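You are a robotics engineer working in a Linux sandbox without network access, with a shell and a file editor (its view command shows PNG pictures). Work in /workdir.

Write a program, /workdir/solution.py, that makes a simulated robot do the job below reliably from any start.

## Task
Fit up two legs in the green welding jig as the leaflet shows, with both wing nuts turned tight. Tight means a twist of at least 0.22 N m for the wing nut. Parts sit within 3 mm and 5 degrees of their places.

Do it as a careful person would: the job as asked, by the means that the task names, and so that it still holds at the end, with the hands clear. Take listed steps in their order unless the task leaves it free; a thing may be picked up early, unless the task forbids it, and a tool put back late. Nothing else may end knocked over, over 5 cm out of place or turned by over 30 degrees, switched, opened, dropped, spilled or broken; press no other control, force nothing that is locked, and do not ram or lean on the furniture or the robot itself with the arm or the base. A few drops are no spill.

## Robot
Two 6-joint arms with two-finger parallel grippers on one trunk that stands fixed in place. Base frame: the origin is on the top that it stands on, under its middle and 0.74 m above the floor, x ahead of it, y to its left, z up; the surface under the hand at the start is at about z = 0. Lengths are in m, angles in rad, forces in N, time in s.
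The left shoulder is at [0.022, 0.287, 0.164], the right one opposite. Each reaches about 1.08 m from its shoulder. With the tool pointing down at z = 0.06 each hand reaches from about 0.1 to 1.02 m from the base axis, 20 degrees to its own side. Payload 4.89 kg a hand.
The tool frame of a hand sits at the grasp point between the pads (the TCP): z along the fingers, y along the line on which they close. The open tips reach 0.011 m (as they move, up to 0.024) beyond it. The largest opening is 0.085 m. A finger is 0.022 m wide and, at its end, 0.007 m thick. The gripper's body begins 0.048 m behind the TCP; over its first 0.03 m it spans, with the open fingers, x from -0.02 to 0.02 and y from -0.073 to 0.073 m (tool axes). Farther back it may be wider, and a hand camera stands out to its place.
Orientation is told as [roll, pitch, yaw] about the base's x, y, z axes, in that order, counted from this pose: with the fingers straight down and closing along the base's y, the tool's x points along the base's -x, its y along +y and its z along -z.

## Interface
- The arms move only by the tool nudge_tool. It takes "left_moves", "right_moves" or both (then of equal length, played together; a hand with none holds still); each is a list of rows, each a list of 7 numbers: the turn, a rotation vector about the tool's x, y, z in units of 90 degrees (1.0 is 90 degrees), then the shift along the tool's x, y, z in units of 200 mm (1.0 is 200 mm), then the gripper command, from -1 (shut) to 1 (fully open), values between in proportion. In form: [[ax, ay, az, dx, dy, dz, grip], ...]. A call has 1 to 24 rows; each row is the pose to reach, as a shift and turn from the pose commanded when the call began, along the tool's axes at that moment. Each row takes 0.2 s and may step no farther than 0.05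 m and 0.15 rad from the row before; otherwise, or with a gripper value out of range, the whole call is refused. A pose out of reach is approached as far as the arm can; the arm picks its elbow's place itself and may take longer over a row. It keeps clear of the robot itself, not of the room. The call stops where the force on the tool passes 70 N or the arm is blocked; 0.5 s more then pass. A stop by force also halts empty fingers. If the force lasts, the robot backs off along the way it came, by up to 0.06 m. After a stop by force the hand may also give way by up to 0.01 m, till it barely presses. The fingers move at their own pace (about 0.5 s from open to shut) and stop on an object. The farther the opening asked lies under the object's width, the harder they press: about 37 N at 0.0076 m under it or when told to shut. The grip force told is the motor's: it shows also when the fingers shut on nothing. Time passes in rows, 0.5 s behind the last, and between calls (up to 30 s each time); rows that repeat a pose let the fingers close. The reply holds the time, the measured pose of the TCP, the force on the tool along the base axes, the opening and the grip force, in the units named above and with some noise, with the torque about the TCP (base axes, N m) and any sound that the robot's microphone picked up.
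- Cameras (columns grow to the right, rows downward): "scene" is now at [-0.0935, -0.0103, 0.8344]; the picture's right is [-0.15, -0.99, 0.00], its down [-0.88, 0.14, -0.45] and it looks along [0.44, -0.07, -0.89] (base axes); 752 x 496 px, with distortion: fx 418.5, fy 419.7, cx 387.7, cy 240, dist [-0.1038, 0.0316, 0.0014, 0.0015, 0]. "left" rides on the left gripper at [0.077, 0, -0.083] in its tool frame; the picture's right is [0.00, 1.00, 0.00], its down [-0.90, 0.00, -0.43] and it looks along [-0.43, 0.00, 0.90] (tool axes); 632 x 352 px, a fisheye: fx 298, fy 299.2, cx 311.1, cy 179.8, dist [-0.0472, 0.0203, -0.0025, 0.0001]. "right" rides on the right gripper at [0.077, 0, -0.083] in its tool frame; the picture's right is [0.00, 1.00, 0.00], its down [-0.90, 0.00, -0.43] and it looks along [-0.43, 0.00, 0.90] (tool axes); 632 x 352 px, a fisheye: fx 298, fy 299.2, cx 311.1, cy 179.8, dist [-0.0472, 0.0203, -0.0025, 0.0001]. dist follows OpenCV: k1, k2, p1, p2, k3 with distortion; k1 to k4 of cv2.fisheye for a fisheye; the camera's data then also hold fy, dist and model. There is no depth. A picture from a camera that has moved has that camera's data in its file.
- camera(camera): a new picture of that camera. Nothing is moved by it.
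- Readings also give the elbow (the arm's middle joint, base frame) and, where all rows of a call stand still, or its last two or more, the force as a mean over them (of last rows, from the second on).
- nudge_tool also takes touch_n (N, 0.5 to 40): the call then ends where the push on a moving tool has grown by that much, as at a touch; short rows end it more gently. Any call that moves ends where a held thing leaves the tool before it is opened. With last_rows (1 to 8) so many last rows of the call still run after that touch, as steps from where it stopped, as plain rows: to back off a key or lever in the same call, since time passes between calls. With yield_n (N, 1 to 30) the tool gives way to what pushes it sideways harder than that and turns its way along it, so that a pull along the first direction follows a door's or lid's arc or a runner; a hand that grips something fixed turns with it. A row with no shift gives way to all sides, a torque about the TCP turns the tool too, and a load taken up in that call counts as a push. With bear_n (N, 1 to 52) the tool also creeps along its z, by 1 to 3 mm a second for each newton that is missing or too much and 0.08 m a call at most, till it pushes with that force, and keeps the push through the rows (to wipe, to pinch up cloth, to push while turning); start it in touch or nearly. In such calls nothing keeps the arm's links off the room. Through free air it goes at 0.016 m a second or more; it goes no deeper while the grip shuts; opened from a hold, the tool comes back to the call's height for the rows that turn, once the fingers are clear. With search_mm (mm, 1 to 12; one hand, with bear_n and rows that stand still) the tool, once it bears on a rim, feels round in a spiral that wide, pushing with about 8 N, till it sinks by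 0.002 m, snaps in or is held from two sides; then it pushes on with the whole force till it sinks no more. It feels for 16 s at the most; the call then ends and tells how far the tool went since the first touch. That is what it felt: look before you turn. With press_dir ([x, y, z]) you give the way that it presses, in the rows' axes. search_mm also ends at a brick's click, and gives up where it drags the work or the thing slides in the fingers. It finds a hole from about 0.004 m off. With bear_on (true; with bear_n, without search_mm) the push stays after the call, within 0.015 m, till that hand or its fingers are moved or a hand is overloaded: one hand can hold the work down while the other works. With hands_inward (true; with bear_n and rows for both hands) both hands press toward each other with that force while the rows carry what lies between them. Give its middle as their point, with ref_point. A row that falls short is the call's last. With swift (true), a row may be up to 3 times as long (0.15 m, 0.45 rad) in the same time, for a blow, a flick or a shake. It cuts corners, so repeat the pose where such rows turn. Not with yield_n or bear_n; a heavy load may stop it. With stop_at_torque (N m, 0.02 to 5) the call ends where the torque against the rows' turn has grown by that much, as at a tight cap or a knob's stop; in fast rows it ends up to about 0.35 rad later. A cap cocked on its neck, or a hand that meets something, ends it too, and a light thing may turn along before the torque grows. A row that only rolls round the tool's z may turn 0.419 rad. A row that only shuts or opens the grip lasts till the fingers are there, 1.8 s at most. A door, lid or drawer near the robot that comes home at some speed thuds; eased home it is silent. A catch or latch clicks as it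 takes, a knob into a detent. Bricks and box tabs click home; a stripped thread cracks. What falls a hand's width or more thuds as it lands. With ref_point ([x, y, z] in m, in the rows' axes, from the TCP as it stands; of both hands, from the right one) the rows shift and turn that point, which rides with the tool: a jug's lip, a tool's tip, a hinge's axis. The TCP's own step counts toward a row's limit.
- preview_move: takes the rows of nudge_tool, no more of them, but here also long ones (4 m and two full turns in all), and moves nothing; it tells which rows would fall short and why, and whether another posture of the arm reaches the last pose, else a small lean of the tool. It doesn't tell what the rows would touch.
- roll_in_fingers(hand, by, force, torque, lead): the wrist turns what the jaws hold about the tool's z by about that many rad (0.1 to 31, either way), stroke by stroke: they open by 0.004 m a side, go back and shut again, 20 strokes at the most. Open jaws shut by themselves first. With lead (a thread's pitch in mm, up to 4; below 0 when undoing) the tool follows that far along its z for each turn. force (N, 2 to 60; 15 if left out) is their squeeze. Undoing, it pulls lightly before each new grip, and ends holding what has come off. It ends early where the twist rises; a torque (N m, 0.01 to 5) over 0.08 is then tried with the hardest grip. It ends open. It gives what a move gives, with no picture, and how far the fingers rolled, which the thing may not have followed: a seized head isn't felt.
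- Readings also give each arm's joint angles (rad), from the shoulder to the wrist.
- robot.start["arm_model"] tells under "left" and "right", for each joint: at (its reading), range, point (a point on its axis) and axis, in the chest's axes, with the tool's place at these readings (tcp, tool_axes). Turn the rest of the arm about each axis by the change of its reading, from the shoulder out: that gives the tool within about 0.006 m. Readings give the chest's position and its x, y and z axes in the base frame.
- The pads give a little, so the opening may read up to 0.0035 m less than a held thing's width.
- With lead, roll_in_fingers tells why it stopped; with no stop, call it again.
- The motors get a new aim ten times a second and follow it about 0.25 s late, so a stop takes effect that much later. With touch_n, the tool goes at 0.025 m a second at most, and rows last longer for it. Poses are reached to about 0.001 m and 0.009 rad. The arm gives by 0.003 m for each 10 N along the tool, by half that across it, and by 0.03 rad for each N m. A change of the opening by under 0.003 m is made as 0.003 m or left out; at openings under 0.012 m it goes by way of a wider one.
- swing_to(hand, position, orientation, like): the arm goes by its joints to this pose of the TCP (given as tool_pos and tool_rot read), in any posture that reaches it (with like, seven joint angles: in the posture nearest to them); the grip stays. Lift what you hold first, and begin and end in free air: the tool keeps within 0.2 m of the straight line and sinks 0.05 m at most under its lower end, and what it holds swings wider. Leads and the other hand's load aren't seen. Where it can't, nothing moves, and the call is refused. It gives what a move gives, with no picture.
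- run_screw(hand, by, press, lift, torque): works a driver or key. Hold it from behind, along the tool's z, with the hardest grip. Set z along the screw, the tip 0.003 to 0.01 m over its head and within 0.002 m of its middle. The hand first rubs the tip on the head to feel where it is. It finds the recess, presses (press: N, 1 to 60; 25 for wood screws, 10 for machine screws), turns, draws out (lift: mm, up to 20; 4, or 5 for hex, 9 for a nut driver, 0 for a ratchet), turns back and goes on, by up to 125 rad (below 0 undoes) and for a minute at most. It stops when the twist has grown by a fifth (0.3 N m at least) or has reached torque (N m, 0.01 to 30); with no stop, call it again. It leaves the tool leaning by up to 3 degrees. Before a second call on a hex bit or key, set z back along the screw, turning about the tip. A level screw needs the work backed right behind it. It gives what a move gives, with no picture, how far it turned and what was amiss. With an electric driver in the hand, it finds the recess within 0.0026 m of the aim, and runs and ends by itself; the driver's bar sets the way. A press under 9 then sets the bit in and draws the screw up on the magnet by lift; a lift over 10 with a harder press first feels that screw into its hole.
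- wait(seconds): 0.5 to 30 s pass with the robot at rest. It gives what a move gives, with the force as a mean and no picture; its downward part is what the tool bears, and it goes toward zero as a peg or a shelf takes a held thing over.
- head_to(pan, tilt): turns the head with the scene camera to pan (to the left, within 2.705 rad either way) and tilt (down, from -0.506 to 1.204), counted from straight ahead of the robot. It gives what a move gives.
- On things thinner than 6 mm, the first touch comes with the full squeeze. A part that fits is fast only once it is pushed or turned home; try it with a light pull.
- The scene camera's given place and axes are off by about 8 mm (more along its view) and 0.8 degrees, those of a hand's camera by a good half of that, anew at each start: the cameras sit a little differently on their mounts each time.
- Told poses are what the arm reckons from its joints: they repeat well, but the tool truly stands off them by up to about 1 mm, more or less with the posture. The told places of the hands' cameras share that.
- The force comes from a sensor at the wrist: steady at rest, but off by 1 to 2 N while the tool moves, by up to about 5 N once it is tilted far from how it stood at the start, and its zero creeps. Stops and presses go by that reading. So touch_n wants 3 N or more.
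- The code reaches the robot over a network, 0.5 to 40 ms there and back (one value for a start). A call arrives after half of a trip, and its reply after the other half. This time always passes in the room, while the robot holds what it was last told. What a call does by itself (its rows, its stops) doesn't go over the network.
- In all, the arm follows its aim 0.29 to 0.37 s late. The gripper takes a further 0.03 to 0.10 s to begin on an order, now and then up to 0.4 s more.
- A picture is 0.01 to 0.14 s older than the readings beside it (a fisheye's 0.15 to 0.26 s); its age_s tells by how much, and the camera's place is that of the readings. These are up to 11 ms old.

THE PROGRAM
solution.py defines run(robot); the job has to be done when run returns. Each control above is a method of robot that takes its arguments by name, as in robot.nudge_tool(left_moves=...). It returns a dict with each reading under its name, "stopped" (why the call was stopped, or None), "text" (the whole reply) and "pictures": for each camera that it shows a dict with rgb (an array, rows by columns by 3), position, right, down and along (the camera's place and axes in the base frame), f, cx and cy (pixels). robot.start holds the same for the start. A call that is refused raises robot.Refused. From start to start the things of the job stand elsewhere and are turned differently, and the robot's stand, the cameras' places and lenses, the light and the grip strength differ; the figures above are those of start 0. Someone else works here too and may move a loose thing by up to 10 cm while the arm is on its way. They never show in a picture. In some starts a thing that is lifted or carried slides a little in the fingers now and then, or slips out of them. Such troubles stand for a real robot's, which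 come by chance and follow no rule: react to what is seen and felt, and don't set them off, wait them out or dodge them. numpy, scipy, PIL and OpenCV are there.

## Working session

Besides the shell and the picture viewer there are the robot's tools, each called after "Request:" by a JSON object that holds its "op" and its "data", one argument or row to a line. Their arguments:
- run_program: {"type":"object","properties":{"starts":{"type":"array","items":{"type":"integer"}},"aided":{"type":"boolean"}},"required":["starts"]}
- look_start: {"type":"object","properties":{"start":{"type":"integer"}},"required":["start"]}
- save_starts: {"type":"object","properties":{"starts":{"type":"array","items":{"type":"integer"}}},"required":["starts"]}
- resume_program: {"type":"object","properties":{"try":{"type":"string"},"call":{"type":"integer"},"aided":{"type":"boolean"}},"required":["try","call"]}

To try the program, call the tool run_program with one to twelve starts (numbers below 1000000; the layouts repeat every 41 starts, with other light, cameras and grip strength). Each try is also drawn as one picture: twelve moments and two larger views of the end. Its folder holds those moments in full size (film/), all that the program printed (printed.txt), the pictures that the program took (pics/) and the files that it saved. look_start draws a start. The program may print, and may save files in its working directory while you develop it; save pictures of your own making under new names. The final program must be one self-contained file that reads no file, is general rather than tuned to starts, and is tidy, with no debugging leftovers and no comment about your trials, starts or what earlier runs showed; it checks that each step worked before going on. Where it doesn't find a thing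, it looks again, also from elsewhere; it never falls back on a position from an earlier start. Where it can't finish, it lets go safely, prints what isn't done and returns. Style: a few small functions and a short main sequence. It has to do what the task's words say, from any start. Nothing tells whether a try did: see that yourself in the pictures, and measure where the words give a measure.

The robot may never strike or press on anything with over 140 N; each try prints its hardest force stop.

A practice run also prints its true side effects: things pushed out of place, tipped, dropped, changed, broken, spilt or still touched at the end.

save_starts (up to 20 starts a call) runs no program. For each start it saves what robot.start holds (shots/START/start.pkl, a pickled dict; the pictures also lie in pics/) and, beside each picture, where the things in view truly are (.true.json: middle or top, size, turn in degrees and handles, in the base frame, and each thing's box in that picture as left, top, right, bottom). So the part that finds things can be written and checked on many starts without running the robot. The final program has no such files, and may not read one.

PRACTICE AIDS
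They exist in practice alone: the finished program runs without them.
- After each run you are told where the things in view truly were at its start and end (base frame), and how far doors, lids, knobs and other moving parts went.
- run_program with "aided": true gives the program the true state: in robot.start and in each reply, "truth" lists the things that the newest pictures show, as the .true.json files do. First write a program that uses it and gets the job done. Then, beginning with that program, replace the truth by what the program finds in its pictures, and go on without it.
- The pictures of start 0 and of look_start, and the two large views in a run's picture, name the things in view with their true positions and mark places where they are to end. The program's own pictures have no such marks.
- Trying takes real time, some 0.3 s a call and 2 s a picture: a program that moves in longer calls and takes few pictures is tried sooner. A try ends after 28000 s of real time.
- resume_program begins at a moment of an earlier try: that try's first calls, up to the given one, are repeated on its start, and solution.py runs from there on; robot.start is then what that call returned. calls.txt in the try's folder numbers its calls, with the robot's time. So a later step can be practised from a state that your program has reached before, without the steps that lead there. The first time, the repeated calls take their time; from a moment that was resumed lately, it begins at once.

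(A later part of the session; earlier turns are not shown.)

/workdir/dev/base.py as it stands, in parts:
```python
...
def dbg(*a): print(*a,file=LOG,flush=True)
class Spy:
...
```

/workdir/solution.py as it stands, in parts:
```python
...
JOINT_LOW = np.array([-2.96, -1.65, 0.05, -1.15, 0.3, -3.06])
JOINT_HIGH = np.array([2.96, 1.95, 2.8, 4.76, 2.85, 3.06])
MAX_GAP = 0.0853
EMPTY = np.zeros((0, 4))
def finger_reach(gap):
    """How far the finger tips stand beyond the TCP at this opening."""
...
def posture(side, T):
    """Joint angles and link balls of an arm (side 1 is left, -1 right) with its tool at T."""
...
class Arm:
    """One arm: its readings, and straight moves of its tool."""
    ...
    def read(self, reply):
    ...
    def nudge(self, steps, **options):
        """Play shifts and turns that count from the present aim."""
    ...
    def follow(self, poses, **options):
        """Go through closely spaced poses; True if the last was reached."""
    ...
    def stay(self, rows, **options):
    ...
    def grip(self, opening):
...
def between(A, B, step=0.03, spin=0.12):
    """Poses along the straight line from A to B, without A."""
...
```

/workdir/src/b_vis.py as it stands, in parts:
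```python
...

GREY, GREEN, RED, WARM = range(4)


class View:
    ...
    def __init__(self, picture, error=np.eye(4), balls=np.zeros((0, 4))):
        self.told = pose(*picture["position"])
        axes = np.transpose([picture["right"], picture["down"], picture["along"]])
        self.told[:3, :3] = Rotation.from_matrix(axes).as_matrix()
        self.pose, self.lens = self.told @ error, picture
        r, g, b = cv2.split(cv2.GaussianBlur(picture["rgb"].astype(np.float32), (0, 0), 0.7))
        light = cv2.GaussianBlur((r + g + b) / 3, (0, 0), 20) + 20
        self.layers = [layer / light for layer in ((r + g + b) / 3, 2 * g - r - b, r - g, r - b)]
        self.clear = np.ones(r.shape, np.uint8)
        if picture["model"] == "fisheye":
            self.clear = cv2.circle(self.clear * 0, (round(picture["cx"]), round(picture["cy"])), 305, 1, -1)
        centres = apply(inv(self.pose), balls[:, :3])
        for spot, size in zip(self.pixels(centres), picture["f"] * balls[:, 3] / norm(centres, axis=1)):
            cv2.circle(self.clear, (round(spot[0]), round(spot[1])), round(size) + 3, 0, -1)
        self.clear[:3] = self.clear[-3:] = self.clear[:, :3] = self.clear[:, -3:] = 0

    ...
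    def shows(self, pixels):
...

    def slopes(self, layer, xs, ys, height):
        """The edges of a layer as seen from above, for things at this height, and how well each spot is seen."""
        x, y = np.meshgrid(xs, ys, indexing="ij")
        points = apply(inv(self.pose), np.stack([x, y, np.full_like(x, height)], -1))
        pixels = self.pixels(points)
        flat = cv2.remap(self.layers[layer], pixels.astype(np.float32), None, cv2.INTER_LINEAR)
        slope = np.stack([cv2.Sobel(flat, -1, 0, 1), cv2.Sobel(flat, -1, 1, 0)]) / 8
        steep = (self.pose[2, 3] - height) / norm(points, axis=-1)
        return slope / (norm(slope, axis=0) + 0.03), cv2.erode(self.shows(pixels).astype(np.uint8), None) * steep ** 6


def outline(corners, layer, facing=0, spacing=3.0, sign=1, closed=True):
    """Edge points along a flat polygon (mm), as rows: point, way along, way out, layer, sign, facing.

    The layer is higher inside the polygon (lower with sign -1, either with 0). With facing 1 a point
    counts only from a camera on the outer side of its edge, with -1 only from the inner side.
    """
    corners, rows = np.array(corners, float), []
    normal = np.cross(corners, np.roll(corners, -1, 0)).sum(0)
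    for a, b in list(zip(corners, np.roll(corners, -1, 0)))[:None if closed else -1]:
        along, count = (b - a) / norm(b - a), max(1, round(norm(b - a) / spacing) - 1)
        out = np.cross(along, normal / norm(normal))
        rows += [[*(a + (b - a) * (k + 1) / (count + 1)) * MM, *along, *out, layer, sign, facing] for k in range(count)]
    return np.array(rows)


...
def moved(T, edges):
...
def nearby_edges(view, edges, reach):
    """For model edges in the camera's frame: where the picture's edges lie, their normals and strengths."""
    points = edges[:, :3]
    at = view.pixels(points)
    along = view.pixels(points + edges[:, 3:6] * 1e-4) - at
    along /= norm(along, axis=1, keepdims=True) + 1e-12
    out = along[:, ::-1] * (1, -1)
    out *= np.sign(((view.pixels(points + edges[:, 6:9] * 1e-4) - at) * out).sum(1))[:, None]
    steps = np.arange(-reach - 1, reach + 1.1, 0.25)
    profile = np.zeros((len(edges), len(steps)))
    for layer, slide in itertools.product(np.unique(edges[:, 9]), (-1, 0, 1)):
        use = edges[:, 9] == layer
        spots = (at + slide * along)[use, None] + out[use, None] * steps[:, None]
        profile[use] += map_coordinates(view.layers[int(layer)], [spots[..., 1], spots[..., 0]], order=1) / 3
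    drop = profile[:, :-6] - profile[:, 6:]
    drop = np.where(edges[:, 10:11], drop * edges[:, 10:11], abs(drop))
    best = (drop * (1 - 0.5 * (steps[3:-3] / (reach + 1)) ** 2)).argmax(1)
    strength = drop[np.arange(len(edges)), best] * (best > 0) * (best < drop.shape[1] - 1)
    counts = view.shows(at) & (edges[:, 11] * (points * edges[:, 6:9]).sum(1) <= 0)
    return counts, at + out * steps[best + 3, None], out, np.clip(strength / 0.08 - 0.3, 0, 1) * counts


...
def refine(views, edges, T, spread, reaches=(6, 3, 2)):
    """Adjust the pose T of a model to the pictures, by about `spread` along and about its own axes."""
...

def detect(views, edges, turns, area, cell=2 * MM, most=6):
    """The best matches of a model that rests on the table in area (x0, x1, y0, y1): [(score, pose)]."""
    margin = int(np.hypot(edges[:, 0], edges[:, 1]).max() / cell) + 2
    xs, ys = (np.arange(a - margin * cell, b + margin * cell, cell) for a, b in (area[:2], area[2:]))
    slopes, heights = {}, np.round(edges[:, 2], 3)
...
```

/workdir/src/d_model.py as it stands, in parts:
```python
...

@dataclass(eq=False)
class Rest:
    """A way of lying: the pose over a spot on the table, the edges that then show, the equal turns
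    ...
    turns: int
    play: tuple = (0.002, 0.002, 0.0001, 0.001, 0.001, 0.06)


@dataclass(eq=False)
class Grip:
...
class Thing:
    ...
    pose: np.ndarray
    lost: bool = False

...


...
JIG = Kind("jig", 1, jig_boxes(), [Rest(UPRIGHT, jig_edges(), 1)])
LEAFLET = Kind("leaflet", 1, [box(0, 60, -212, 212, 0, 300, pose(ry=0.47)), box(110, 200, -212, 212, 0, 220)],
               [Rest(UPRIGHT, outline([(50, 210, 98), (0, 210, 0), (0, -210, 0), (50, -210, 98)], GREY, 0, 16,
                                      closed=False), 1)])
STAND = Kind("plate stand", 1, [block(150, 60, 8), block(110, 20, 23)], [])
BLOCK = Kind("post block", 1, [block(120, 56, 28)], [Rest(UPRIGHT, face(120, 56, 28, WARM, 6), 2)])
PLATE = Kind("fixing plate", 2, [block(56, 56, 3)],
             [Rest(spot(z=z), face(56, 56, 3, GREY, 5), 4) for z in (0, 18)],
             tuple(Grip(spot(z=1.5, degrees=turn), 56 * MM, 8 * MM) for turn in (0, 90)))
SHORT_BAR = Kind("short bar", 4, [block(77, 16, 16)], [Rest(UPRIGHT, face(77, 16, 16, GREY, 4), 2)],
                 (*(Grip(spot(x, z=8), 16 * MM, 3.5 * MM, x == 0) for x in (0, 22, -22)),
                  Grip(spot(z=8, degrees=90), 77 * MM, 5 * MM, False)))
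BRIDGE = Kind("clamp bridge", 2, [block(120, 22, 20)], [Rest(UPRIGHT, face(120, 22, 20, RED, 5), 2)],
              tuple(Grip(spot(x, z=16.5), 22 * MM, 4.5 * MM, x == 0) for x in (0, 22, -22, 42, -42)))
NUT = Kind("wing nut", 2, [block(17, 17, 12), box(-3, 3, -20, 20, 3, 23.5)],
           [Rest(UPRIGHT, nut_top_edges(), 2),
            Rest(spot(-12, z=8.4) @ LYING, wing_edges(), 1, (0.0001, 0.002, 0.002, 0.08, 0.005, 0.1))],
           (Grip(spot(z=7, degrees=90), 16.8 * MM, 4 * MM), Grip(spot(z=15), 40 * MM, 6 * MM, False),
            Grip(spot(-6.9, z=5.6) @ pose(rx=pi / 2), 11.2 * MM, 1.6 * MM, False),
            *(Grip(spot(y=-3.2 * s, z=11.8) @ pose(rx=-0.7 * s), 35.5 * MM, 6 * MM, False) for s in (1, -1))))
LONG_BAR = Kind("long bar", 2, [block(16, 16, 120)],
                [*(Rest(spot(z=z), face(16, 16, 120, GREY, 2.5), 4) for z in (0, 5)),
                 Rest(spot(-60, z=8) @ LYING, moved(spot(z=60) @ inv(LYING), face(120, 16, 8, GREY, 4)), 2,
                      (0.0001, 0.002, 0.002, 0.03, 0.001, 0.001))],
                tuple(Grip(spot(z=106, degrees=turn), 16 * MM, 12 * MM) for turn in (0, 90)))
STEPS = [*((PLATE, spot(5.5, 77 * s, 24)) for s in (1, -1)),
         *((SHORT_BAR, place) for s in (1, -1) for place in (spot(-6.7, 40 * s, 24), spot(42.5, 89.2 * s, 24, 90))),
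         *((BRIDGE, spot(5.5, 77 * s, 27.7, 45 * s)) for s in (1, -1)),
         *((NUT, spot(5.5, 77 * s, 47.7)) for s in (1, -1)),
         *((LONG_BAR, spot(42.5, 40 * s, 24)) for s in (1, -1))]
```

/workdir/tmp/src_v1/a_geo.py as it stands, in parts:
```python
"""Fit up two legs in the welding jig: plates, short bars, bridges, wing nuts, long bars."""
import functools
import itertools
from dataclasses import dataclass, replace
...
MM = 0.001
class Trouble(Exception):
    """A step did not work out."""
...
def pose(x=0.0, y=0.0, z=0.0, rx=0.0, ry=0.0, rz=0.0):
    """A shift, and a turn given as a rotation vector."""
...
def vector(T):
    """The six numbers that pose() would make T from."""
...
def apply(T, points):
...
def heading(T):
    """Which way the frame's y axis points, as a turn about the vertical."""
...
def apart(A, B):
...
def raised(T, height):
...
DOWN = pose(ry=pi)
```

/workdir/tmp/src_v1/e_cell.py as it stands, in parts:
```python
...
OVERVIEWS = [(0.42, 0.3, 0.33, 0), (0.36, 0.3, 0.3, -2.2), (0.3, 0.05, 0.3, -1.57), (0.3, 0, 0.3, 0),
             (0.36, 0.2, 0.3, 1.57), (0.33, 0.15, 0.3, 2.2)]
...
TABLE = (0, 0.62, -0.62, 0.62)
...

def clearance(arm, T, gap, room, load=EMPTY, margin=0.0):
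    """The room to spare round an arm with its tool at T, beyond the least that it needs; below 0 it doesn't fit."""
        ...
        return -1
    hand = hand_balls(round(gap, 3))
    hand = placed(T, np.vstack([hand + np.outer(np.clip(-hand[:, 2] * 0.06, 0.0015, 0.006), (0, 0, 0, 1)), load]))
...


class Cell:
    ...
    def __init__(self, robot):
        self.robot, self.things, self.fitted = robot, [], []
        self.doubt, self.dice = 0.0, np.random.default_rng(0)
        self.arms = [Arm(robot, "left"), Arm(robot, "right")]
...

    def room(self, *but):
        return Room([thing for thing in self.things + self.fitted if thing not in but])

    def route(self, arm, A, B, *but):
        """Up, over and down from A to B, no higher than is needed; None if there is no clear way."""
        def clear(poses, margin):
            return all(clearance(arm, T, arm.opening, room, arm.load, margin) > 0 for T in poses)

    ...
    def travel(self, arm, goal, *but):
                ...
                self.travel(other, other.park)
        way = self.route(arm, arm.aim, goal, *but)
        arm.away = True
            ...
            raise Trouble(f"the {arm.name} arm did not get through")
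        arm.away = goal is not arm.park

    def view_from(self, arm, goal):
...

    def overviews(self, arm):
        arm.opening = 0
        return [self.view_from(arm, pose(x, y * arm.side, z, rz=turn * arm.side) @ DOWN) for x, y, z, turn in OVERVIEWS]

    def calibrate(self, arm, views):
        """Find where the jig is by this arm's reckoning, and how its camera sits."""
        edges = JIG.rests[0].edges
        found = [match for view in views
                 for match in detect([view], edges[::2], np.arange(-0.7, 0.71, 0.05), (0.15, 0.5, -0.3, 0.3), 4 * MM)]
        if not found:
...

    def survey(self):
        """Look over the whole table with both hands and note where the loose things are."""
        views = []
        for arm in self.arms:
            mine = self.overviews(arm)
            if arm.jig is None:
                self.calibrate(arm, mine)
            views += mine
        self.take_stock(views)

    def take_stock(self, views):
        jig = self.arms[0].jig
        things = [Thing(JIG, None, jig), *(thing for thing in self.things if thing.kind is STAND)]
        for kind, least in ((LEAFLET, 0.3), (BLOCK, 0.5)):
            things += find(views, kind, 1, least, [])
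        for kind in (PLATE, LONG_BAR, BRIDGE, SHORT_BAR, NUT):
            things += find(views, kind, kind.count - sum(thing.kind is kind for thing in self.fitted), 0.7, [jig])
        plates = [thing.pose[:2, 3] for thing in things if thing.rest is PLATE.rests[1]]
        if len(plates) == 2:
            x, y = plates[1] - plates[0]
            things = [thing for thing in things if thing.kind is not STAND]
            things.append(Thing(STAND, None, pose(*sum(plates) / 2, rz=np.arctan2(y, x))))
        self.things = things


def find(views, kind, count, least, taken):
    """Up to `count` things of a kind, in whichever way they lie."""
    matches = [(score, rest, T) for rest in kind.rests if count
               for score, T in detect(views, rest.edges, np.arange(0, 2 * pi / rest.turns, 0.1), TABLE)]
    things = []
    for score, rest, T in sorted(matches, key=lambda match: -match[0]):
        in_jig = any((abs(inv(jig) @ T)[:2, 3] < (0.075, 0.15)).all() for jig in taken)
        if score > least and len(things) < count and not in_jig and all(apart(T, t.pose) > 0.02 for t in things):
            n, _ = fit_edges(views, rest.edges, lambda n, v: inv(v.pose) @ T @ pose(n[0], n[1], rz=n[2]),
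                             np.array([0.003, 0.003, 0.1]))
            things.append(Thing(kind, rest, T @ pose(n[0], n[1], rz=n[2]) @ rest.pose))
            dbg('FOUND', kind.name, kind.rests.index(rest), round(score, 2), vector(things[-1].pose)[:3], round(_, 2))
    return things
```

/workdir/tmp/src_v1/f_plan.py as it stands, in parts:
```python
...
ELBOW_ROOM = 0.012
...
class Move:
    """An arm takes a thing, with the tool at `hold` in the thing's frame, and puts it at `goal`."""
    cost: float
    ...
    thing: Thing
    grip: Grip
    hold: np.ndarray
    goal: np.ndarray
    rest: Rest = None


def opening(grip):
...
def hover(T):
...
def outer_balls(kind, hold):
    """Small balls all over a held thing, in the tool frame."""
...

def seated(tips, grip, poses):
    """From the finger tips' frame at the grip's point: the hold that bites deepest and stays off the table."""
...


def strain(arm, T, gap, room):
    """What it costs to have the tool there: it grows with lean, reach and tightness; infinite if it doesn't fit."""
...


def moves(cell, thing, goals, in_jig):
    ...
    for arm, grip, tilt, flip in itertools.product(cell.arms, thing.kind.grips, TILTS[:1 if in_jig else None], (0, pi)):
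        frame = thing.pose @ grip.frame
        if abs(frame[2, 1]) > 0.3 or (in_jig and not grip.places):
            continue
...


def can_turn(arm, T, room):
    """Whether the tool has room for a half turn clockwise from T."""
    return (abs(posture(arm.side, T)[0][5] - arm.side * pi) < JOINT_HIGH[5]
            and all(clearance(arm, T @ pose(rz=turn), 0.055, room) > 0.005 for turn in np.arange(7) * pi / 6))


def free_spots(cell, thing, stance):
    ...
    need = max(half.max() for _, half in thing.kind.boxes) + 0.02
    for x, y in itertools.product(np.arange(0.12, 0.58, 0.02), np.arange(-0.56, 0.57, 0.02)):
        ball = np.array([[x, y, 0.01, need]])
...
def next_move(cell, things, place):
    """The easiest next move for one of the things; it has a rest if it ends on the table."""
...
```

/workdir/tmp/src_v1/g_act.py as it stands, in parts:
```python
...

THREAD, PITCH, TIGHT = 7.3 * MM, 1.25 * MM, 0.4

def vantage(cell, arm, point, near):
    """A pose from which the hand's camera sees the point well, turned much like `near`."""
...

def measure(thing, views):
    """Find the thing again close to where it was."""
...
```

```bash
cd /workdir && cat > tmp/ed.py <<'E'
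def sub(p,a,b,n=1):
    p='/workdir/'+p; s=open(p).read(); assert s.count(a)>=1,(p,a); open(p,'w').write(s.replace(a,b) if n==0 else s.replace(a,b,n))
def cut(p,a,b,new):
    p='/workdir/'+p; s=open(p).read(); i=s.index(a); j=s.index(b,i) if b else len(s); open(p,'w').write(s[:i]+new+s[j:])
E
cd tmp && python3 - <<'E'
from ed import *
sub('src/a_geo.py','import functools\n','import contextlib\nimport functools\n')
p='src/b_vis.py'
sub(p,'''GREY, GREEN, RED, WARM = range(4)
''','''GREY, GREEN, RED, WARM, ANY = range(5)
ANY_MIX = np.array([1, 0.4, 0.5], np.float32)
''')
sub(p,'''        self.layers = [layer / light for layer in ((r + g + b) / 3, 2 * g - r - b, r - g, r - b)]''',
'''        self.layers = np.array([(r + g + b) / 3, 2 * g - r - b, r - g, r - b]) / light''')
cut(p,'    def slopes(','def outline','''    def slopes(self, layer, xs, ys, height):
        """The edges of a layer as seen from above, for things at this height, and how well each spot is seen."""
        x, y = np.meshgrid(xs, ys, indexing="ij")
        points = apply(inv(self.pose), np.stack([x, y, np.full_like(x, height)], -1))
        pixels = self.pixels(points).astype(np.float32)
        flats = [cv2.remap(image, pixels, None, cv2.INTER_LINEAR)
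                 for image in (self.layers[:3] * ANY_MIX[:, None, None] if layer == ANY else self.layers[[layer]])]
        slope = np.array([cv2.Sobel(flat, -1, 0, 1) + 1j * cv2.Sobel(flat, -1, 1, 0) for flat in flats]) / 8
        slope = (slope ** 2).sum(0) if layer == ANY else slope[0]
        steep = (self.pose[2, 3] - height) / norm(points, axis=-1)
        return (slope / (abs(slope) + (0.001 if layer == ANY else 0.03)),
                cv2.erode(self.shows(pixels).astype(np.uint8), None) * steep ** 6)


''')
sub(p,'''    The layer is higher inside the polygon (lower with sign -1, either with 0). With facing 1 a point
    counts only from a camera on the outer side of its edge, with -1 only from the inner side.''','''    The layer is higher inside the polygon (lower with sign -1); with ANY, all changes of colour count.
    With facing -1 a point counts only from a camera on the inner side of its edge.''')
cut(p,'    profile = np.zeros(','    best = (drop','''    spots = at[:, None, None] + along[:, None, None] * [[[-1]], [[0]], [[1]]] + out[:, None, None] * steps[:, None]
    profiles = np.array([map_coordinates(layer, [spots[..., 1], spots[..., 0]], order=1).mean(1)
                         for layer in view.layers])
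    drops = profiles[..., :-6] - profiles[..., 6:]
    drops = np.array([*drops * edges[:, 10:11], norm(drops[:3] * ANY_MIX[:, None, None], axis=0)])
    drop = drops[edges[:, 9].astype(int), np.arange(len(edges))]
''')
cut(p,'def detect',None,'''@functools.lru_cache(150)
def seen_from_above(views, layer, height, grid):
    """The slopes that several pictures agree on."""
    seen = [view.slopes(layer, np.arange(*grid[0]), np.arange(*grid[1]), height) for view in views]
    mean = sum(slope * weight for slope, weight in seen) / (sum(weight for _, weight in seen) + 0.005)
    return np.array([mean.real, mean.imag], np.float32)


def detect(views, edges, turns, area, cell=2 * MM, most=6):
    """The best matches of a model that is shifted and turned over area (x0, x1, y0, y1): [(score, pose)]."""
    margin = int(np.hypot(edges[:, 0], edges[:, 1]).max() / cell) // 20 * 20 + 21
    grid = tuple((a - margin * cell, b + margin * cell, cell) for a, b in (area[:2], area[2:]))
    slopes = [seen_from_above(tuple(views), int(edge[9]), round(edge[2], 3), grid) for edge in edges]
    rows, columns = np.array(slopes[0].shape[1:]) - 2 * margin
    scores = np.zeros((len(turns), rows, columns), np.float32)
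    for score, turn in zip(scores, turns):
        turned = moved(pose(rz=turn), edges)
        out = np.exp(1j * np.arctan2(turned[:, 7], turned[:, 6]))
        weights = np.where(edges[:, 9] == ANY, out ** 2, -out * edges[:, 10]) / len(edges)
        for (i, j), slope, weight in zip(margin + np.round(turned[:, :2] / cell).astype(int), slopes, weights):
            cv2.scaleAdd(slope[0, i:i + rows, j:j + columns], weight.real, score, score)
            cv2.scaleAdd(slope[1, i:i + rows, j:j + columns], weight.imag, score, score)
    best = scores.max(0)
    peaks = np.argwhere((best == cv2.dilate(best, np.ones((11, 11)))) & (best > 0.2))
    return sorted(((best[i, j], pose(area[0] + i * cell, area[2] + j * cell, rz=turns[scores[:, i, j].argmax()]))
                   for i, j in peaks), key=lambda match: -match[0])[:most]
''')

p='src/d_model.py'
sub(p,'''@dataclass(eq=False)
class Grip''','''    def perched(self, T=np.eye(4)):
        """The same side up, but raised and tipped by T, on a ground of any colour."""
        edges = self.edges.copy()
        edges[:, 9] = ANY
        return Rest(T @ self.pose, edges, 1, (0.002, 0.002, 0.002, 0.05, 0.05, 0.05))


@dataclass(eq=False)
class Grip''')
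sub(p,'''0.001, 0.001, 0.06)


    def perched''','''0.001, 0.001, 0.06)

    def perched''')

p='src/e_cell.py'
cut(p,'def clearance','    hand = hand_balls','''def clearance(arm, T, gap, room, load=EMPTY, margin=0.0, slack=0.1):
    """The room to spare round an arm with its tool at T, beyond the least that it needs; below 0 it doesn't fit."""
    joints, links = posture(arm.side, T)
    if (joints < JOINT_LOW + slack).any() or (joints > JOINT_HIGH - slack).any():
        return -1
''')
sub(p,"self.doubt, self.dice = 0.0,","self.held, self.doubt, self.dice = None, 0.0,")
sub(p,"if thing not in but])","if thing not in but and not thing.lost])")
sub(p,"room, arm.load, margin) > 0","room, arm.load, margin, 0) > 0")
cut(p,'        way = self.route(arm, arm.aim, goal, *but)','        arm.away = goal is','''        arm.away, way = True, self.route(arm, arm.aim, goal, *but)
        if not way and arm.move(raised(arm.aim, 0.05), step=0.01, touch_n=15):
            way = self.route(arm, arm.aim, goal, *but)
        if not way or not arm.follow([T for A, B in zip([arm.aim, *way], way) for T in between(A, B, 0.045, 0.145)]):
            raise Trouble(arm.stopped or f"the {arm.name} arm did not get through")
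''')
cut(p,'    def overviews','    def calibrate','''    def overviews(self, arm):
        arm.opening, views = 0, []
        for x, y, z, turn in OVERVIEWS:
            dx, dy = self.dice.uniform(-1, 1, 2) * min(self.doubt, 0.08)
            with contextlib.suppress(Trouble):
                views.append(self.view_from(arm, pose(x + dx, y * arm.side + dy, z, rz=turn * arm.side) @ DOWN))
        return views

''')
cut(p,'    def survey',None,'''    def survey(self):
        """Look over the whole table with both hands and note where the things are that are not accounted for."""
        views = []
        for arm in self.arms:
            mine = self.overviews(arm)
            if arm.jig is None:
                self.calibrate(arm, mine)
            views += mine
        self.things = [thing for thing in self.things if thing.kind not in (JIG, LEAFLET, BLOCK)]
        self.things.append(Thing(JIG, None, self.arms[0].jig))
        for kind in (LEAFLET, BLOCK, PLATE, LONG_BAR, BRIDGE, SHORT_BAR, NUT):
            self.note(views, kind, kind.rests, TABLE, {LEAFLET: 0.45, BLOCK: 0.55}.get(kind, 0.7))
        plates = [thing.pose[:2, 3] for thing in self.things if thing.rest is PLATE.rests[1]]
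        if len(plates) == 2 and not any(thing.kind is STAND for thing in self.things):
            x, y = plates[1] - plates[0]
            self.things.append(Thing(STAND, None, pose(*sum(plates) / 2, rz=np.arctan2(y, x))))

    def note(self, views, kind, rests, area, least, cell=2 * MM):
        """Add the missing things of a kind that the pictures show well enough in one of these rests."""
        known = [thing for thing in self.things + self.fitted if thing.kind is kind and not thing.lost]
        if len(known) == kind.count:
            return
        for merit, thing in find(views, kind, rests, area, cell):
            x, y, _ = apply(inv(self.arms[0].jig), thing.top)
            under_jig = thing.rest in kind.rests and abs(x) < 0.075 and abs(y) < 0.15
            new = all(norm(thing.top - other.top) > 0.013 for other in known)
            dbg('FOUND', kind.name, thing.rest in kind.rests and kind.rests.index(thing.rest), round(merit, 2), thing.top, new and not under_jig)
            if merit > least and new and not under_jig and len(known) < kind.count:
                known.append(thing)
                self.things.append(thing)
        if len(known) == kind.count:
            self.things = [thing for thing in self.things if not (thing.kind is kind and thing.lost)]


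def find(views, kind, rests, area, cell):
    """What looks like a thing of this kind, the surest first: [(merit, thing)]."""
    matches = [(score, rest, T) for rest in rests for score, T in
               detect(views, moved(rest.pose, rest.edges), np.arange(0, 2 * pi / rest.turns, 0.1), area, cell)]
    tried, found = [], []
    for score, rest, T in sorted(matches, key=lambda match: -match[0]):
        if len(tried) < 16 and sum(apart(T, other) < 0.015 for other in tried) < 3:
            tried.append(T)
            T, support = refine(views, rest.edges, T @ rest.pose, rest.play)
            found.append(((score + support) / 2, Thing(kind, rest, T)))
    return sorted(found, key=lambda item: -item[0])
''')

p='src/f_plan.py'
sub(p,'''    """An arm takes a thing, with the tool at `hold` in the thing's frame, and puts it at `goal`."""''',
'''    """An arm takes a thing, with the tool at `hold` in the thing's frame, and puts it at `goal`."""''')
sub(p,'''    grip: Grip
    hold:''','''    grip: Grip
    lean: np.ndarray
    hold:''')
cut(p,'def seated','def strain','''def grasp(thing, grip, lean, goal):
    """The hold that bites deepest and keeps the finger tips off the table at both ends of a move; and its bite."""
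    frame = thing.pose @ grip.frame
    tips, slope = pose(*frame[:3, 3], rz=heading(frame)), frame[2, 1]
    tips = raised(tips, -abs(slope) * grip.width / 2) if thing.kind is NUT else tips @ pose(rx=np.arcsin(slope))
    tips = inv(thing.pose) @ tips @ lean
    shifts = np.array([0, 2, -2, 4, -4, 6, -6, 8, -8]) * MM
    bites = np.full(len(shifts), grip.bite)
    for x, y, z, height in ((T @ tips)[2] for T in (thing.pose, goal)):
        corner = 0.011 * abs(x) + (grip.width / 2 + 0.007) * abs(y)
        bites = np.minimum(bites, (height - min(1.2 * MM, height / 4) + shifts * x - corner) / max(-z, 0.1))
    best = np.minimum(bites, 0.011 - abs(shifts)).argmax()
    return tips @ pose(shifts[best], 0, bites[best] - finger_reach(grip.width)), bites[best]


''')
cut(p,'        frame = thing.pose @ grip.frame\n        if abs','def can_turn','''        lean = pose(ry=tilt) @ DOWN @ pose(rz=flip)
        if abs((thing.pose @ grip.frame)[2, 1]) > 0.5 or (in_jig and not grip.places):
            continue
        if strain(arm, thing.pose @ grasp(thing, grip, lean, thing.pose)[0], opening(grip), around) == np.inf:
            continue
        for extra, goal in goals:
            hold, bite = grasp(thing, grip, lean, goal)
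            start, end = thing.pose @ hold, goal @ hold
            if bite < 0.8 * MM or abs(end[2, 1]) > 0.3 or end[2, 2] > (-0.995 if in_jig else -0.55):
                continue
            cost = extra + strain(arm, start, opening(grip), around) + strain(arm, end, opening(grip), there)
            if cost < np.inf and not (in_jig and thing.kind is NUT and not can_turn(arm, end, there)):
                cost += 0.1 * thing.kind.grips.index(grip) + np.exp(-bite / MM)
                found.append(Move(cost, arm, thing, grip, lean, hold, goal))
    return sorted(found, key=lambda move: move.cost + cell.doubt * cell.dice.random())


''')
sub(p,'''    return (abs(posture(arm.side, T)[0][5] - arm.side * pi) < JOINT_HIGH[5]
            and all(clearance(arm, T @ pose(rz=turn), 0.055, room) > 0.005 for turn in np.arange(7) * pi / 6))''',
'''    return all(clearance(arm, T @ pose(rz=turn), 0.055, room) > 0.005 for turn in np.linspace(0, pi, 19))''')
sub(p,"np.arange(-0.56, 0.57, 0.02)","np.arange(-0.54, 0.55, 0.02)")

p='src/g_act.py'
cut(p,'def measure',None,'''def measure(cell, arm, thing, above):
    """Look at a thing from two sides, ending at `above`, and bring its pose up to date."""
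    views = [cell.view_from(arm, vantage(cell, arm, thing.top, above)), cell.view_from(arm, above)]
    (x, y, _), rest, was = thing.top, thing.rest, thing.pose
    found = detect(views, moved(pose(-x, -y) @ was, rest.edges), np.arange(-0.4, 0.41, 0.04),
                   (x - 0.015, x + 0.015, y - 0.015, y + 0.015), MM)
    score, T = found[0] if found else (0, pose(x, y))
    T, support = refine(views, rest.edges, T @ pose(-x, -y) @ was, rest.play, (4, 2))
    dbg('MEASURE', thing.kind.name, round(score, 2), round(support, 2), (vector(inv(was) @ T) * 1000).round(1))
    thing.pose, thing.lost = T, score + support < 1.1
    if thing.lost:
        raise Trouble("it is not where it was")


def look_for(cell, thing):
    """Search close to where a thing was lost, on the table and on top of other things, and then everywhere."""
    x, y, z = thing.top
    arm, views, kind = min(cell.arms, key=lambda arm: apart(arm.tool, thing.pose)), [], thing.kind
    for way in np.arange(5) * 0.4 * pi + cell.dice.random():
        point = x + 0.07 * np.cos(way), y + 0.07 * np.sin(way), 0.1 if kind is LONG_BAR else 0.05
        with contextlib.suppress(Trouble):
            views.append(cell.view_from(arm, vantage(cell, arm, point, arm.aim)))
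    HOOK('search', arm, thing, views)
    area = x - 0.13, x + 0.13, y - 0.13, y + 0.13
    if views:
        cell.note(views, kind, kind.rests, area, 0.75, 1.5 * MM)
        cell.note(views, kind, perches(kind), area, 0.6)
    if thing in cell.things:
        cell.survey()
    if thing in cell.things:
        raise Trouble("it was not found again")


def holds(move):
    return move.arm.opening == 0 and abs(move.arm.gap - move.grip.width) < 3 * MM


def close_on(cell, move):
    """Look at the thing and grasp it; returns the tool's pose."""
    arm, thing = move.arm, move.thing
    arm.opening = opening(move.grip)
    measure(cell, arm, thing, hover(thing.pose @ move.hold))
    move.hold, _ = grasp(thing, move.grip, move.lean, move.goal)
    goal = thing.pose @ move.hold
    if clearance(arm, goal, arm.opening, cell.room(thing), slack=0.03) < -MM:
        raise Trouble("it lies otherwise than it seemed")
    if not (arm.move(raised(goal, 0.03)) and arm.move(goal, step=0.004, touch_n=6)):
        arm.blocked.append(goal)
        back_off(arm)
        raise Trouble("the fingers met something on the way down")
    cell.held = move
    arm.grip(0)
    if not holds(move):
        raise Trouble("the fingers did not close on it")
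    x, _, z, _, lean, _ = vector(inv(goal) @ arm.tool)
    move.hold = move.hold @ pose(x, 0, z, ry=lean)


def take(cell, move):
    close_on(cell, move)
    move.arm.load = outer_balls(move.thing.kind, move.hold)
    if not back_off(move.arm):
        raise Trouble("it slipped from the fingers")


def back_off(arm):
    return arm.follow(between(arm.aim, raised(arm.aim, 0.03), 0.008) + between(raised(arm.aim, 0.03), hover(arm.aim)))


def let_go(cell, spread):
    arm, cell.held = cell.held.arm, None
    arm.grip(min(arm.gap + spread, MAX_GAP))
    back_off(arm)


def set_down(cell, move):
    """Put the held thing on the table."""
    arm, goal = move.arm, move.goal @ move.hold
    cell.travel(arm, hover(goal), move.thing)
    HOOK('hover', arm, move)
    if arm.move(raised(goal, 0.03)) and arm.move(raised(goal, 0.01), step=0.005, touch_n=6):
        arm.move(raised(goal, -0.004), step=0.0015, touch_n=3)
    dbg('SET', (vector(inv(goal) @ arm.tool) * 1000).round(1))
    if arm.tool[2, 3] > goal[2, 3] + 12 * MM or not holds(move):
        raise Trouble("it did not come to rest on the table")
    move.thing.pose, move.thing.rest = move.goal, move.rest
    let_go(cell, ELBOW_ROOM)


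def lower_into(move, seat, search_mm):
    """Lower the held part till it bears, feeling for the opening if it stops short; True if it went home.

    A part that has slid in the fingers is home while the tool is still a little above its seat.
    """
    arm, nut = move.arm, move.thing.kind is NUT
    arm.move(raised(seat, 0.025 - 0.015 * nut), step=0.005, touch_n=8) and arm.move(raised(seat, -0.002), step=0.002, touch_n=8)
    dbg('LOWER', (vector(inv(seat) @ arm.tool) * 1000).round(1), arm.force)
    if holds(move) and not nut:
        arm.stay(8, bear_n=8, yield_n=3)
        dbg('BEAR', (vector(inv(seat) @ arm.tool) * 1000).round(1), arm.force)
        if arm.tool[2, 3] < seat[2, 3] + 1.5 * MM:
            return True
    if holds(move):
        arm.stay(3, bear_n=8, search_mm=search_mm)
        dbg('FEEL', (vector(inv(seat) @ arm.tool) * 1000).round(1), arm.force, str(arm.stopped)[28:90])
    if not holds(move):
        raise Trouble("it slipped from the fingers")
    return "sank" in str(arm.stopped) and arm.tool[2, 3] < seat[2, 3] + SLIDE and apart(arm.tool, seat) < 4 * MM


def screw_down(arm, seat, height):
    """Turn the nut in the fingers, which is `height` above its seat, by half turns until it is tight."""
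    for stroke in range(1, 19):
        start = arm.aim
        arm.nudge([(0, 0, PITCH * k / 48, 0, 0, pi * k / 24) for k in range(1, 25)], stop_at_torque=0.3)
        dbg('TURN', stroke, round((arm.tool[2, 3] - seat[2, 3]) * 1000, 1), arm.torque, arm.force, arm.gap, arm.stopped and 'stop')
        for _ in range(round((pi - abs(vector(inv(start) @ arm.aim)[5])) / 0.07)):
            if arm.torque[2] < TIGHT:
                arm.nudge([(0, 0, 0, 0, 0, 0.07)] * 3)
                dbg('CREEP', arm.torque, arm.force, arm.gap)
        if arm.torque[2] >= TIGHT:
            return
        arm.grip(0.052)
        start = raised(seat, max(height - stroke * PITCH / 2, 0))
        halfway = start @ pose(rz=pi / 2)
        arm.follow(between(arm.aim, halfway, spin=0.14) + between(halfway, start, spin=0.14))
        arm.grip(0)
        if abs(arm.gap - NUT.grips[0].width) > 3 * MM:
            break
    raise Trouble("the nut did not get tight")


def fit(cell, move):
    """Put the held part in its place in the jig, and look whether it sits there."""
    arm, thing = move.arm, move.thing
    place = arm.jig @ inv(cell.arms[0].jig) @ move.goal
    seat = place @ move.hold
    above = raised(seat, 0.067 - place[2, 3])
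    cell.travel(arm, above, thing)
    HOOK('hover', arm, move)
    for search_mm in (3, 5):
        if lower_into(move, raised(seat, THREAD) if thing.kind is NUT else seat, search_mm):
            break
        arm.move(above, step=0.008)
    else:
        raise Trouble("it did not go home")
    arm.load = EMPTY
    if thing.kind is NUT:
        screw_down(arm, seat, THREAD)
        place = arm.tool @ inv(move.hold)
        place[:3, 3] = (seat @ inv(move.hold))[:3, 3]
        thing.tight = True
    thing.pose, thing.rest = place, thing.kind.rests[0].perched()
    let_go(cell, 5 * MM)
    measure(cell, arm, thing, arm.aim)
    HOOK('placed', arm, move)


def is_home(thing, place):
    off = vector(inv(place) @ thing.pose)
    up = (inv(place) @ thing.pose)[2, 2]
    period = 2 * pi / thing.kind.rests[0].turns
    turn = 0 if thing.kind is NUT else (heading(inv(place) @ thing.pose) + period / 2) % period - period / 2
    return norm(off[:3]) < 2.7 * MM and abs(turn) < 0.08 and up > np.cos(0.08)


def free_hand(cell):
    """After a mishap, put back what is still held, or note where it was lost."""
    move = cell.held
    if move and holds(move) and len(move.arm.load):
        with contextlib.suppress(Trouble):
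            set_down(cell, replace(move, goal=move.thing.pose, rest=move.thing.rest))
    if cell.held:
        move.thing.pose, move.thing.lost = move.arm.tool @ inv(move.hold), True
        let_go(cell, ELBOW_ROOM)


def advance(cell, kind, place):
    """Take the next step toward having a part of this kind in its place; True once it is there."""
    things = [thing for thing in cell.things if thing.kind is kind]
    lost = [thing for thing in things if thing.lost]
    home = [thing for thing in things if is_home(thing, cell.arms[0].jig @ place)]
    if not things:
        cell.survey()
    elif lost:
        look_for(cell, lost[0])
    elif home:
        cell.things.remove(home[0])
        cell.fitted.append(home[0])
        return True
    else:
        move = next_move(cell, things, place)
        dbg('MOVE', kind.name, move.arm.name, kind.grips.index(move.grip), round(move.cost, 2), vector(move.thing.pose)[:3], move.rest and vector(move.goal)[:3], (move.thing.pose @ move.hold)[:3, 2].round(2))
        take(cell, move)
        (set_down if move.rest else fit)(cell, move)
    return False


def do_step(cell, kind, place):
    for _ in range(24):
        try:
            if advance(cell, kind, place):
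                cell.doubt = 0.0
                return True
        except Trouble as trouble:
            print(f"{kind.name}: {trouble}")
            dbg('TROUBLE', kind.name, trouble)
            cell.doubt += 0.05
            free_hand(cell)
    return False


def run(robot):
    robot = SPY(robot)
    cell = Cell(robot)
    for number, (kind, place) in enumerate(STEPS):
        if not do_step(cell, kind, place):
            print("Not fitted:", ", ".join(kind.name for kind, _ in STEPS[number:]))
            break
    for arm in cell.arms:
        with contextlib.suppress(Trouble):
            cell.travel(arm, arm.park)
''')
sub(p,"THREAD, PITCH, TIGHT = 7.3 * MM, 1.25 * MM, 0.4","THREAD, PITCH, SLIDE, TIGHT = 7.3 * MM, 1.25 * MM, 7 * MM, 0.4")
sub(p,"    home = [thing for thing in things if is_home(thing, cell.arms[0].jig @ place)]\n","    home = [thing for thing in things if is_home(thing, cell.arms[0].jig @ place)]\n")
sub(p,'def look_for','''def perches(kind):
    """The ways in which a dropped thing may lie on other things."""
    rests = [rest for rest in kind.rests if rest.pose[2, 3] in (0, rest.pose[2, 3] * (rest.pose[2, 2] < 0.5))]
    return [rest.perched(pose(z=z) @ pose(ry=tip)) for rest in rests
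            for z in np.arange(0.003, 0.06, 0.006) for tip in (0, 0.17, 0.34, 0.5)]


def look_for''')
E
cd /workdir; cat > dev/hook.py <<'E'
SHOTS=[]; SEARCHES=[]; DROP=0; CELL=None
MID={'fixing plate':1.5,'short bar':8,'clamp bridge':10,'wing nut':12,'long bar':60}
def SPY(robot):
    global ROBOT
    ROBOT=Spy(robot)
    old=Arm.look
    def look(a):
        v=old(a); v.index=len(SHOTS); SHOTS.append(dict(tag='look',n=ROBOT.n,arm=a.name,tool=a.tool,gap=a.gap,pic=v.lens,truth=ROBOT.truth)); return v
    Arm.look=look
    return ROBOT
def HOOK(tag,arm,move,views=None):
    if tag=='search':
        SEARCHES.append(dict(kind=move.kind.name,top=move.top,views=[v.index for v in views],known=[(t.kind.name,t.top) for t in CELL.things+CELL.fitted if t.rest and not t.lost]))
        if ROBOT.truth: dbg('SEARCH',move.top,[(t['centre'],t['yaw'],t['tilt'],t['foot_top_z']) for t in ROBOT.things(move.kind.name)])
    if tag=='placed':
        SHOTS[-1].update(tag=tag,kind=move.thing.kind.name,goal=arm.jig@inv(CELL.arms[0].jig)@move.goal)
        if ROBOT.truth and ROBOT.things(move.thing.kind.name):
            c=apply(SHOTS[-1]['goal'],[0,0,MID[move.thing.kind.name]*MM])
            t=min(ROBOT.things(move.thing.kind.name),key=lambda t:norm(t['centre']-c))
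            dbg('TRUTH',tag,((t['centre']-c)*1000).round(1),t['yaw'],t['tilt'],t['foot_top_z'])
    if tag=='hover' and DROP and not move.rest and CELL.doubt==0 and RNG.random()<DROP:
        far=RNG.random()<0.6
        d=RNG.uniform(-1,1,3)*((0.05,0.05,0.8) if far else (0.002,0.002,0.02))
        arm.move(pose(d[0],d[1],0.012*far)@arm.aim@pose(rz=d[2]))
        ld=arm.load; arm.grip(arm.gap+0.008); arm.load=ld; arm.grip(0); dbg('DROPPED',d); raise Trouble('dropped for practice')
_run=run
_Cell=Cell
def Cell(r):
    global CELL,RNG
    RNG=np.random.default_rng(int(abs(r.start['left_tool_pos'][0])*1e4))
    CELL=_Cell(r); return CELL
def run(robot):
    try: _run(robot)
    finally:
        pickle.dump((SHOTS,{a.name:(a.lens_error,a.jig) for a in CELL.arms},SEARCHES),open('log.pkl','wb'))
        print('fitted',len(CELL.fitted),'t',ROBOT.last['t'],'calls',ROBOT.n)
E
sed -i 's/    lost: bool = False/    lost: bool = False\n    tight: bool = False/' src/d_model.py
./build.sh dev/base.py dev/hook.py; python3 -m pyflakes solution.py 2>/dev/null | head; cat tmp/plan.py | head -40
```

```text
1091 solution.py
from crops import *
import time,json
K={k.name:k for k in(PLATE,SHORT_BAR,BRIDGE,NUT,LONG_BAR,BLOCK,STAND,LEAFLET)}
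def world(s,sign):
    d=pickle.load(open(f'../shots/{s}/start.pkl','rb'))
    class R: start=d
    c=Cell(R)
    m=detect([View(d['pictures']['scene'])],JIG.rests[0].edges[::2],np.radians([0]),(.2,.5,-.2,.2),4*MM)[0][1]
    J=pose(round((m[0,3]+.012)/.05)*.05-.012,round(m[1,3]/.05)*.05)
    for a in c.arms: a.jig=J
    c.things=[Thing(JIG,None,J)]
    seen={}
    for cam in ['scene','left','right']:
        for t in json.load(open(f'../shots/{s}/pics/000_{cam}.true.json'))['things']: seen[(t['name'],tuple(t['centre']))]=t
    for t in seen.values():
        k=K[t['name']]; a=np.radians(t['yaw']); r=k.rests[k in(PLATE,NUT,LONG_BAR)] if k.rests else None
        if k in(SHORT_BAR,LEAFLET): a+=pi/2
        if k is NUT: a+=pi/2*sign
        T=pose(*t['centre'][:2],rz=a)
        if k is LEAFLET: T=T@pose(-.095)
        c.things.append(Thing(k,r,T@(r.pose if r else np.eye(4))))
    return c
if __name__=='__main__':
  for s in map(int,sys.argv[1:]):
   for sign in(1,):
    c=world(s,sign); o=[]; t0=time.time()
    for kind,place in STEPS:
        th=[t for t in c.things if t.kind is kind]
        if not th: o.append('-'); continue
        txt=''
        for k in range(4):
            try: m=next_move(c,th,place); done=not m.rest
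            except Trouble: txt+='FAIL'+str([t.pose[:2,3].round(2) for t in th]); break
            if not done or m.cost>1: txt+=f"<{m.arm.name[0]}g{kind.grips.index(m.grip)} {np.degrees(np.arccos(min(1,-(m.thing.pose@m.hold)[2,2]))):.0f} c{m.cost:.1f}>"
            else: txt+=m.arm.name[0]
            a=m.arm; a.opening=opening(m.grip); a.aim=a.park; up=hover(m.thing.pose@m.hold)
            try: vantage(c,a,apply(m.thing.pose @ inv(m.thing.rest.pose), m.thing.rest.edges[:, :3].mean(0)),up)
            except Trouble: txt+='NOVANT'
            a.load=outer_balls(kind,m.hold); a.opening=0
            end=hover(m.goal@m.hold) if m.rest else raised(m.goal@m.hold,.067-m.goal[2,3])
```

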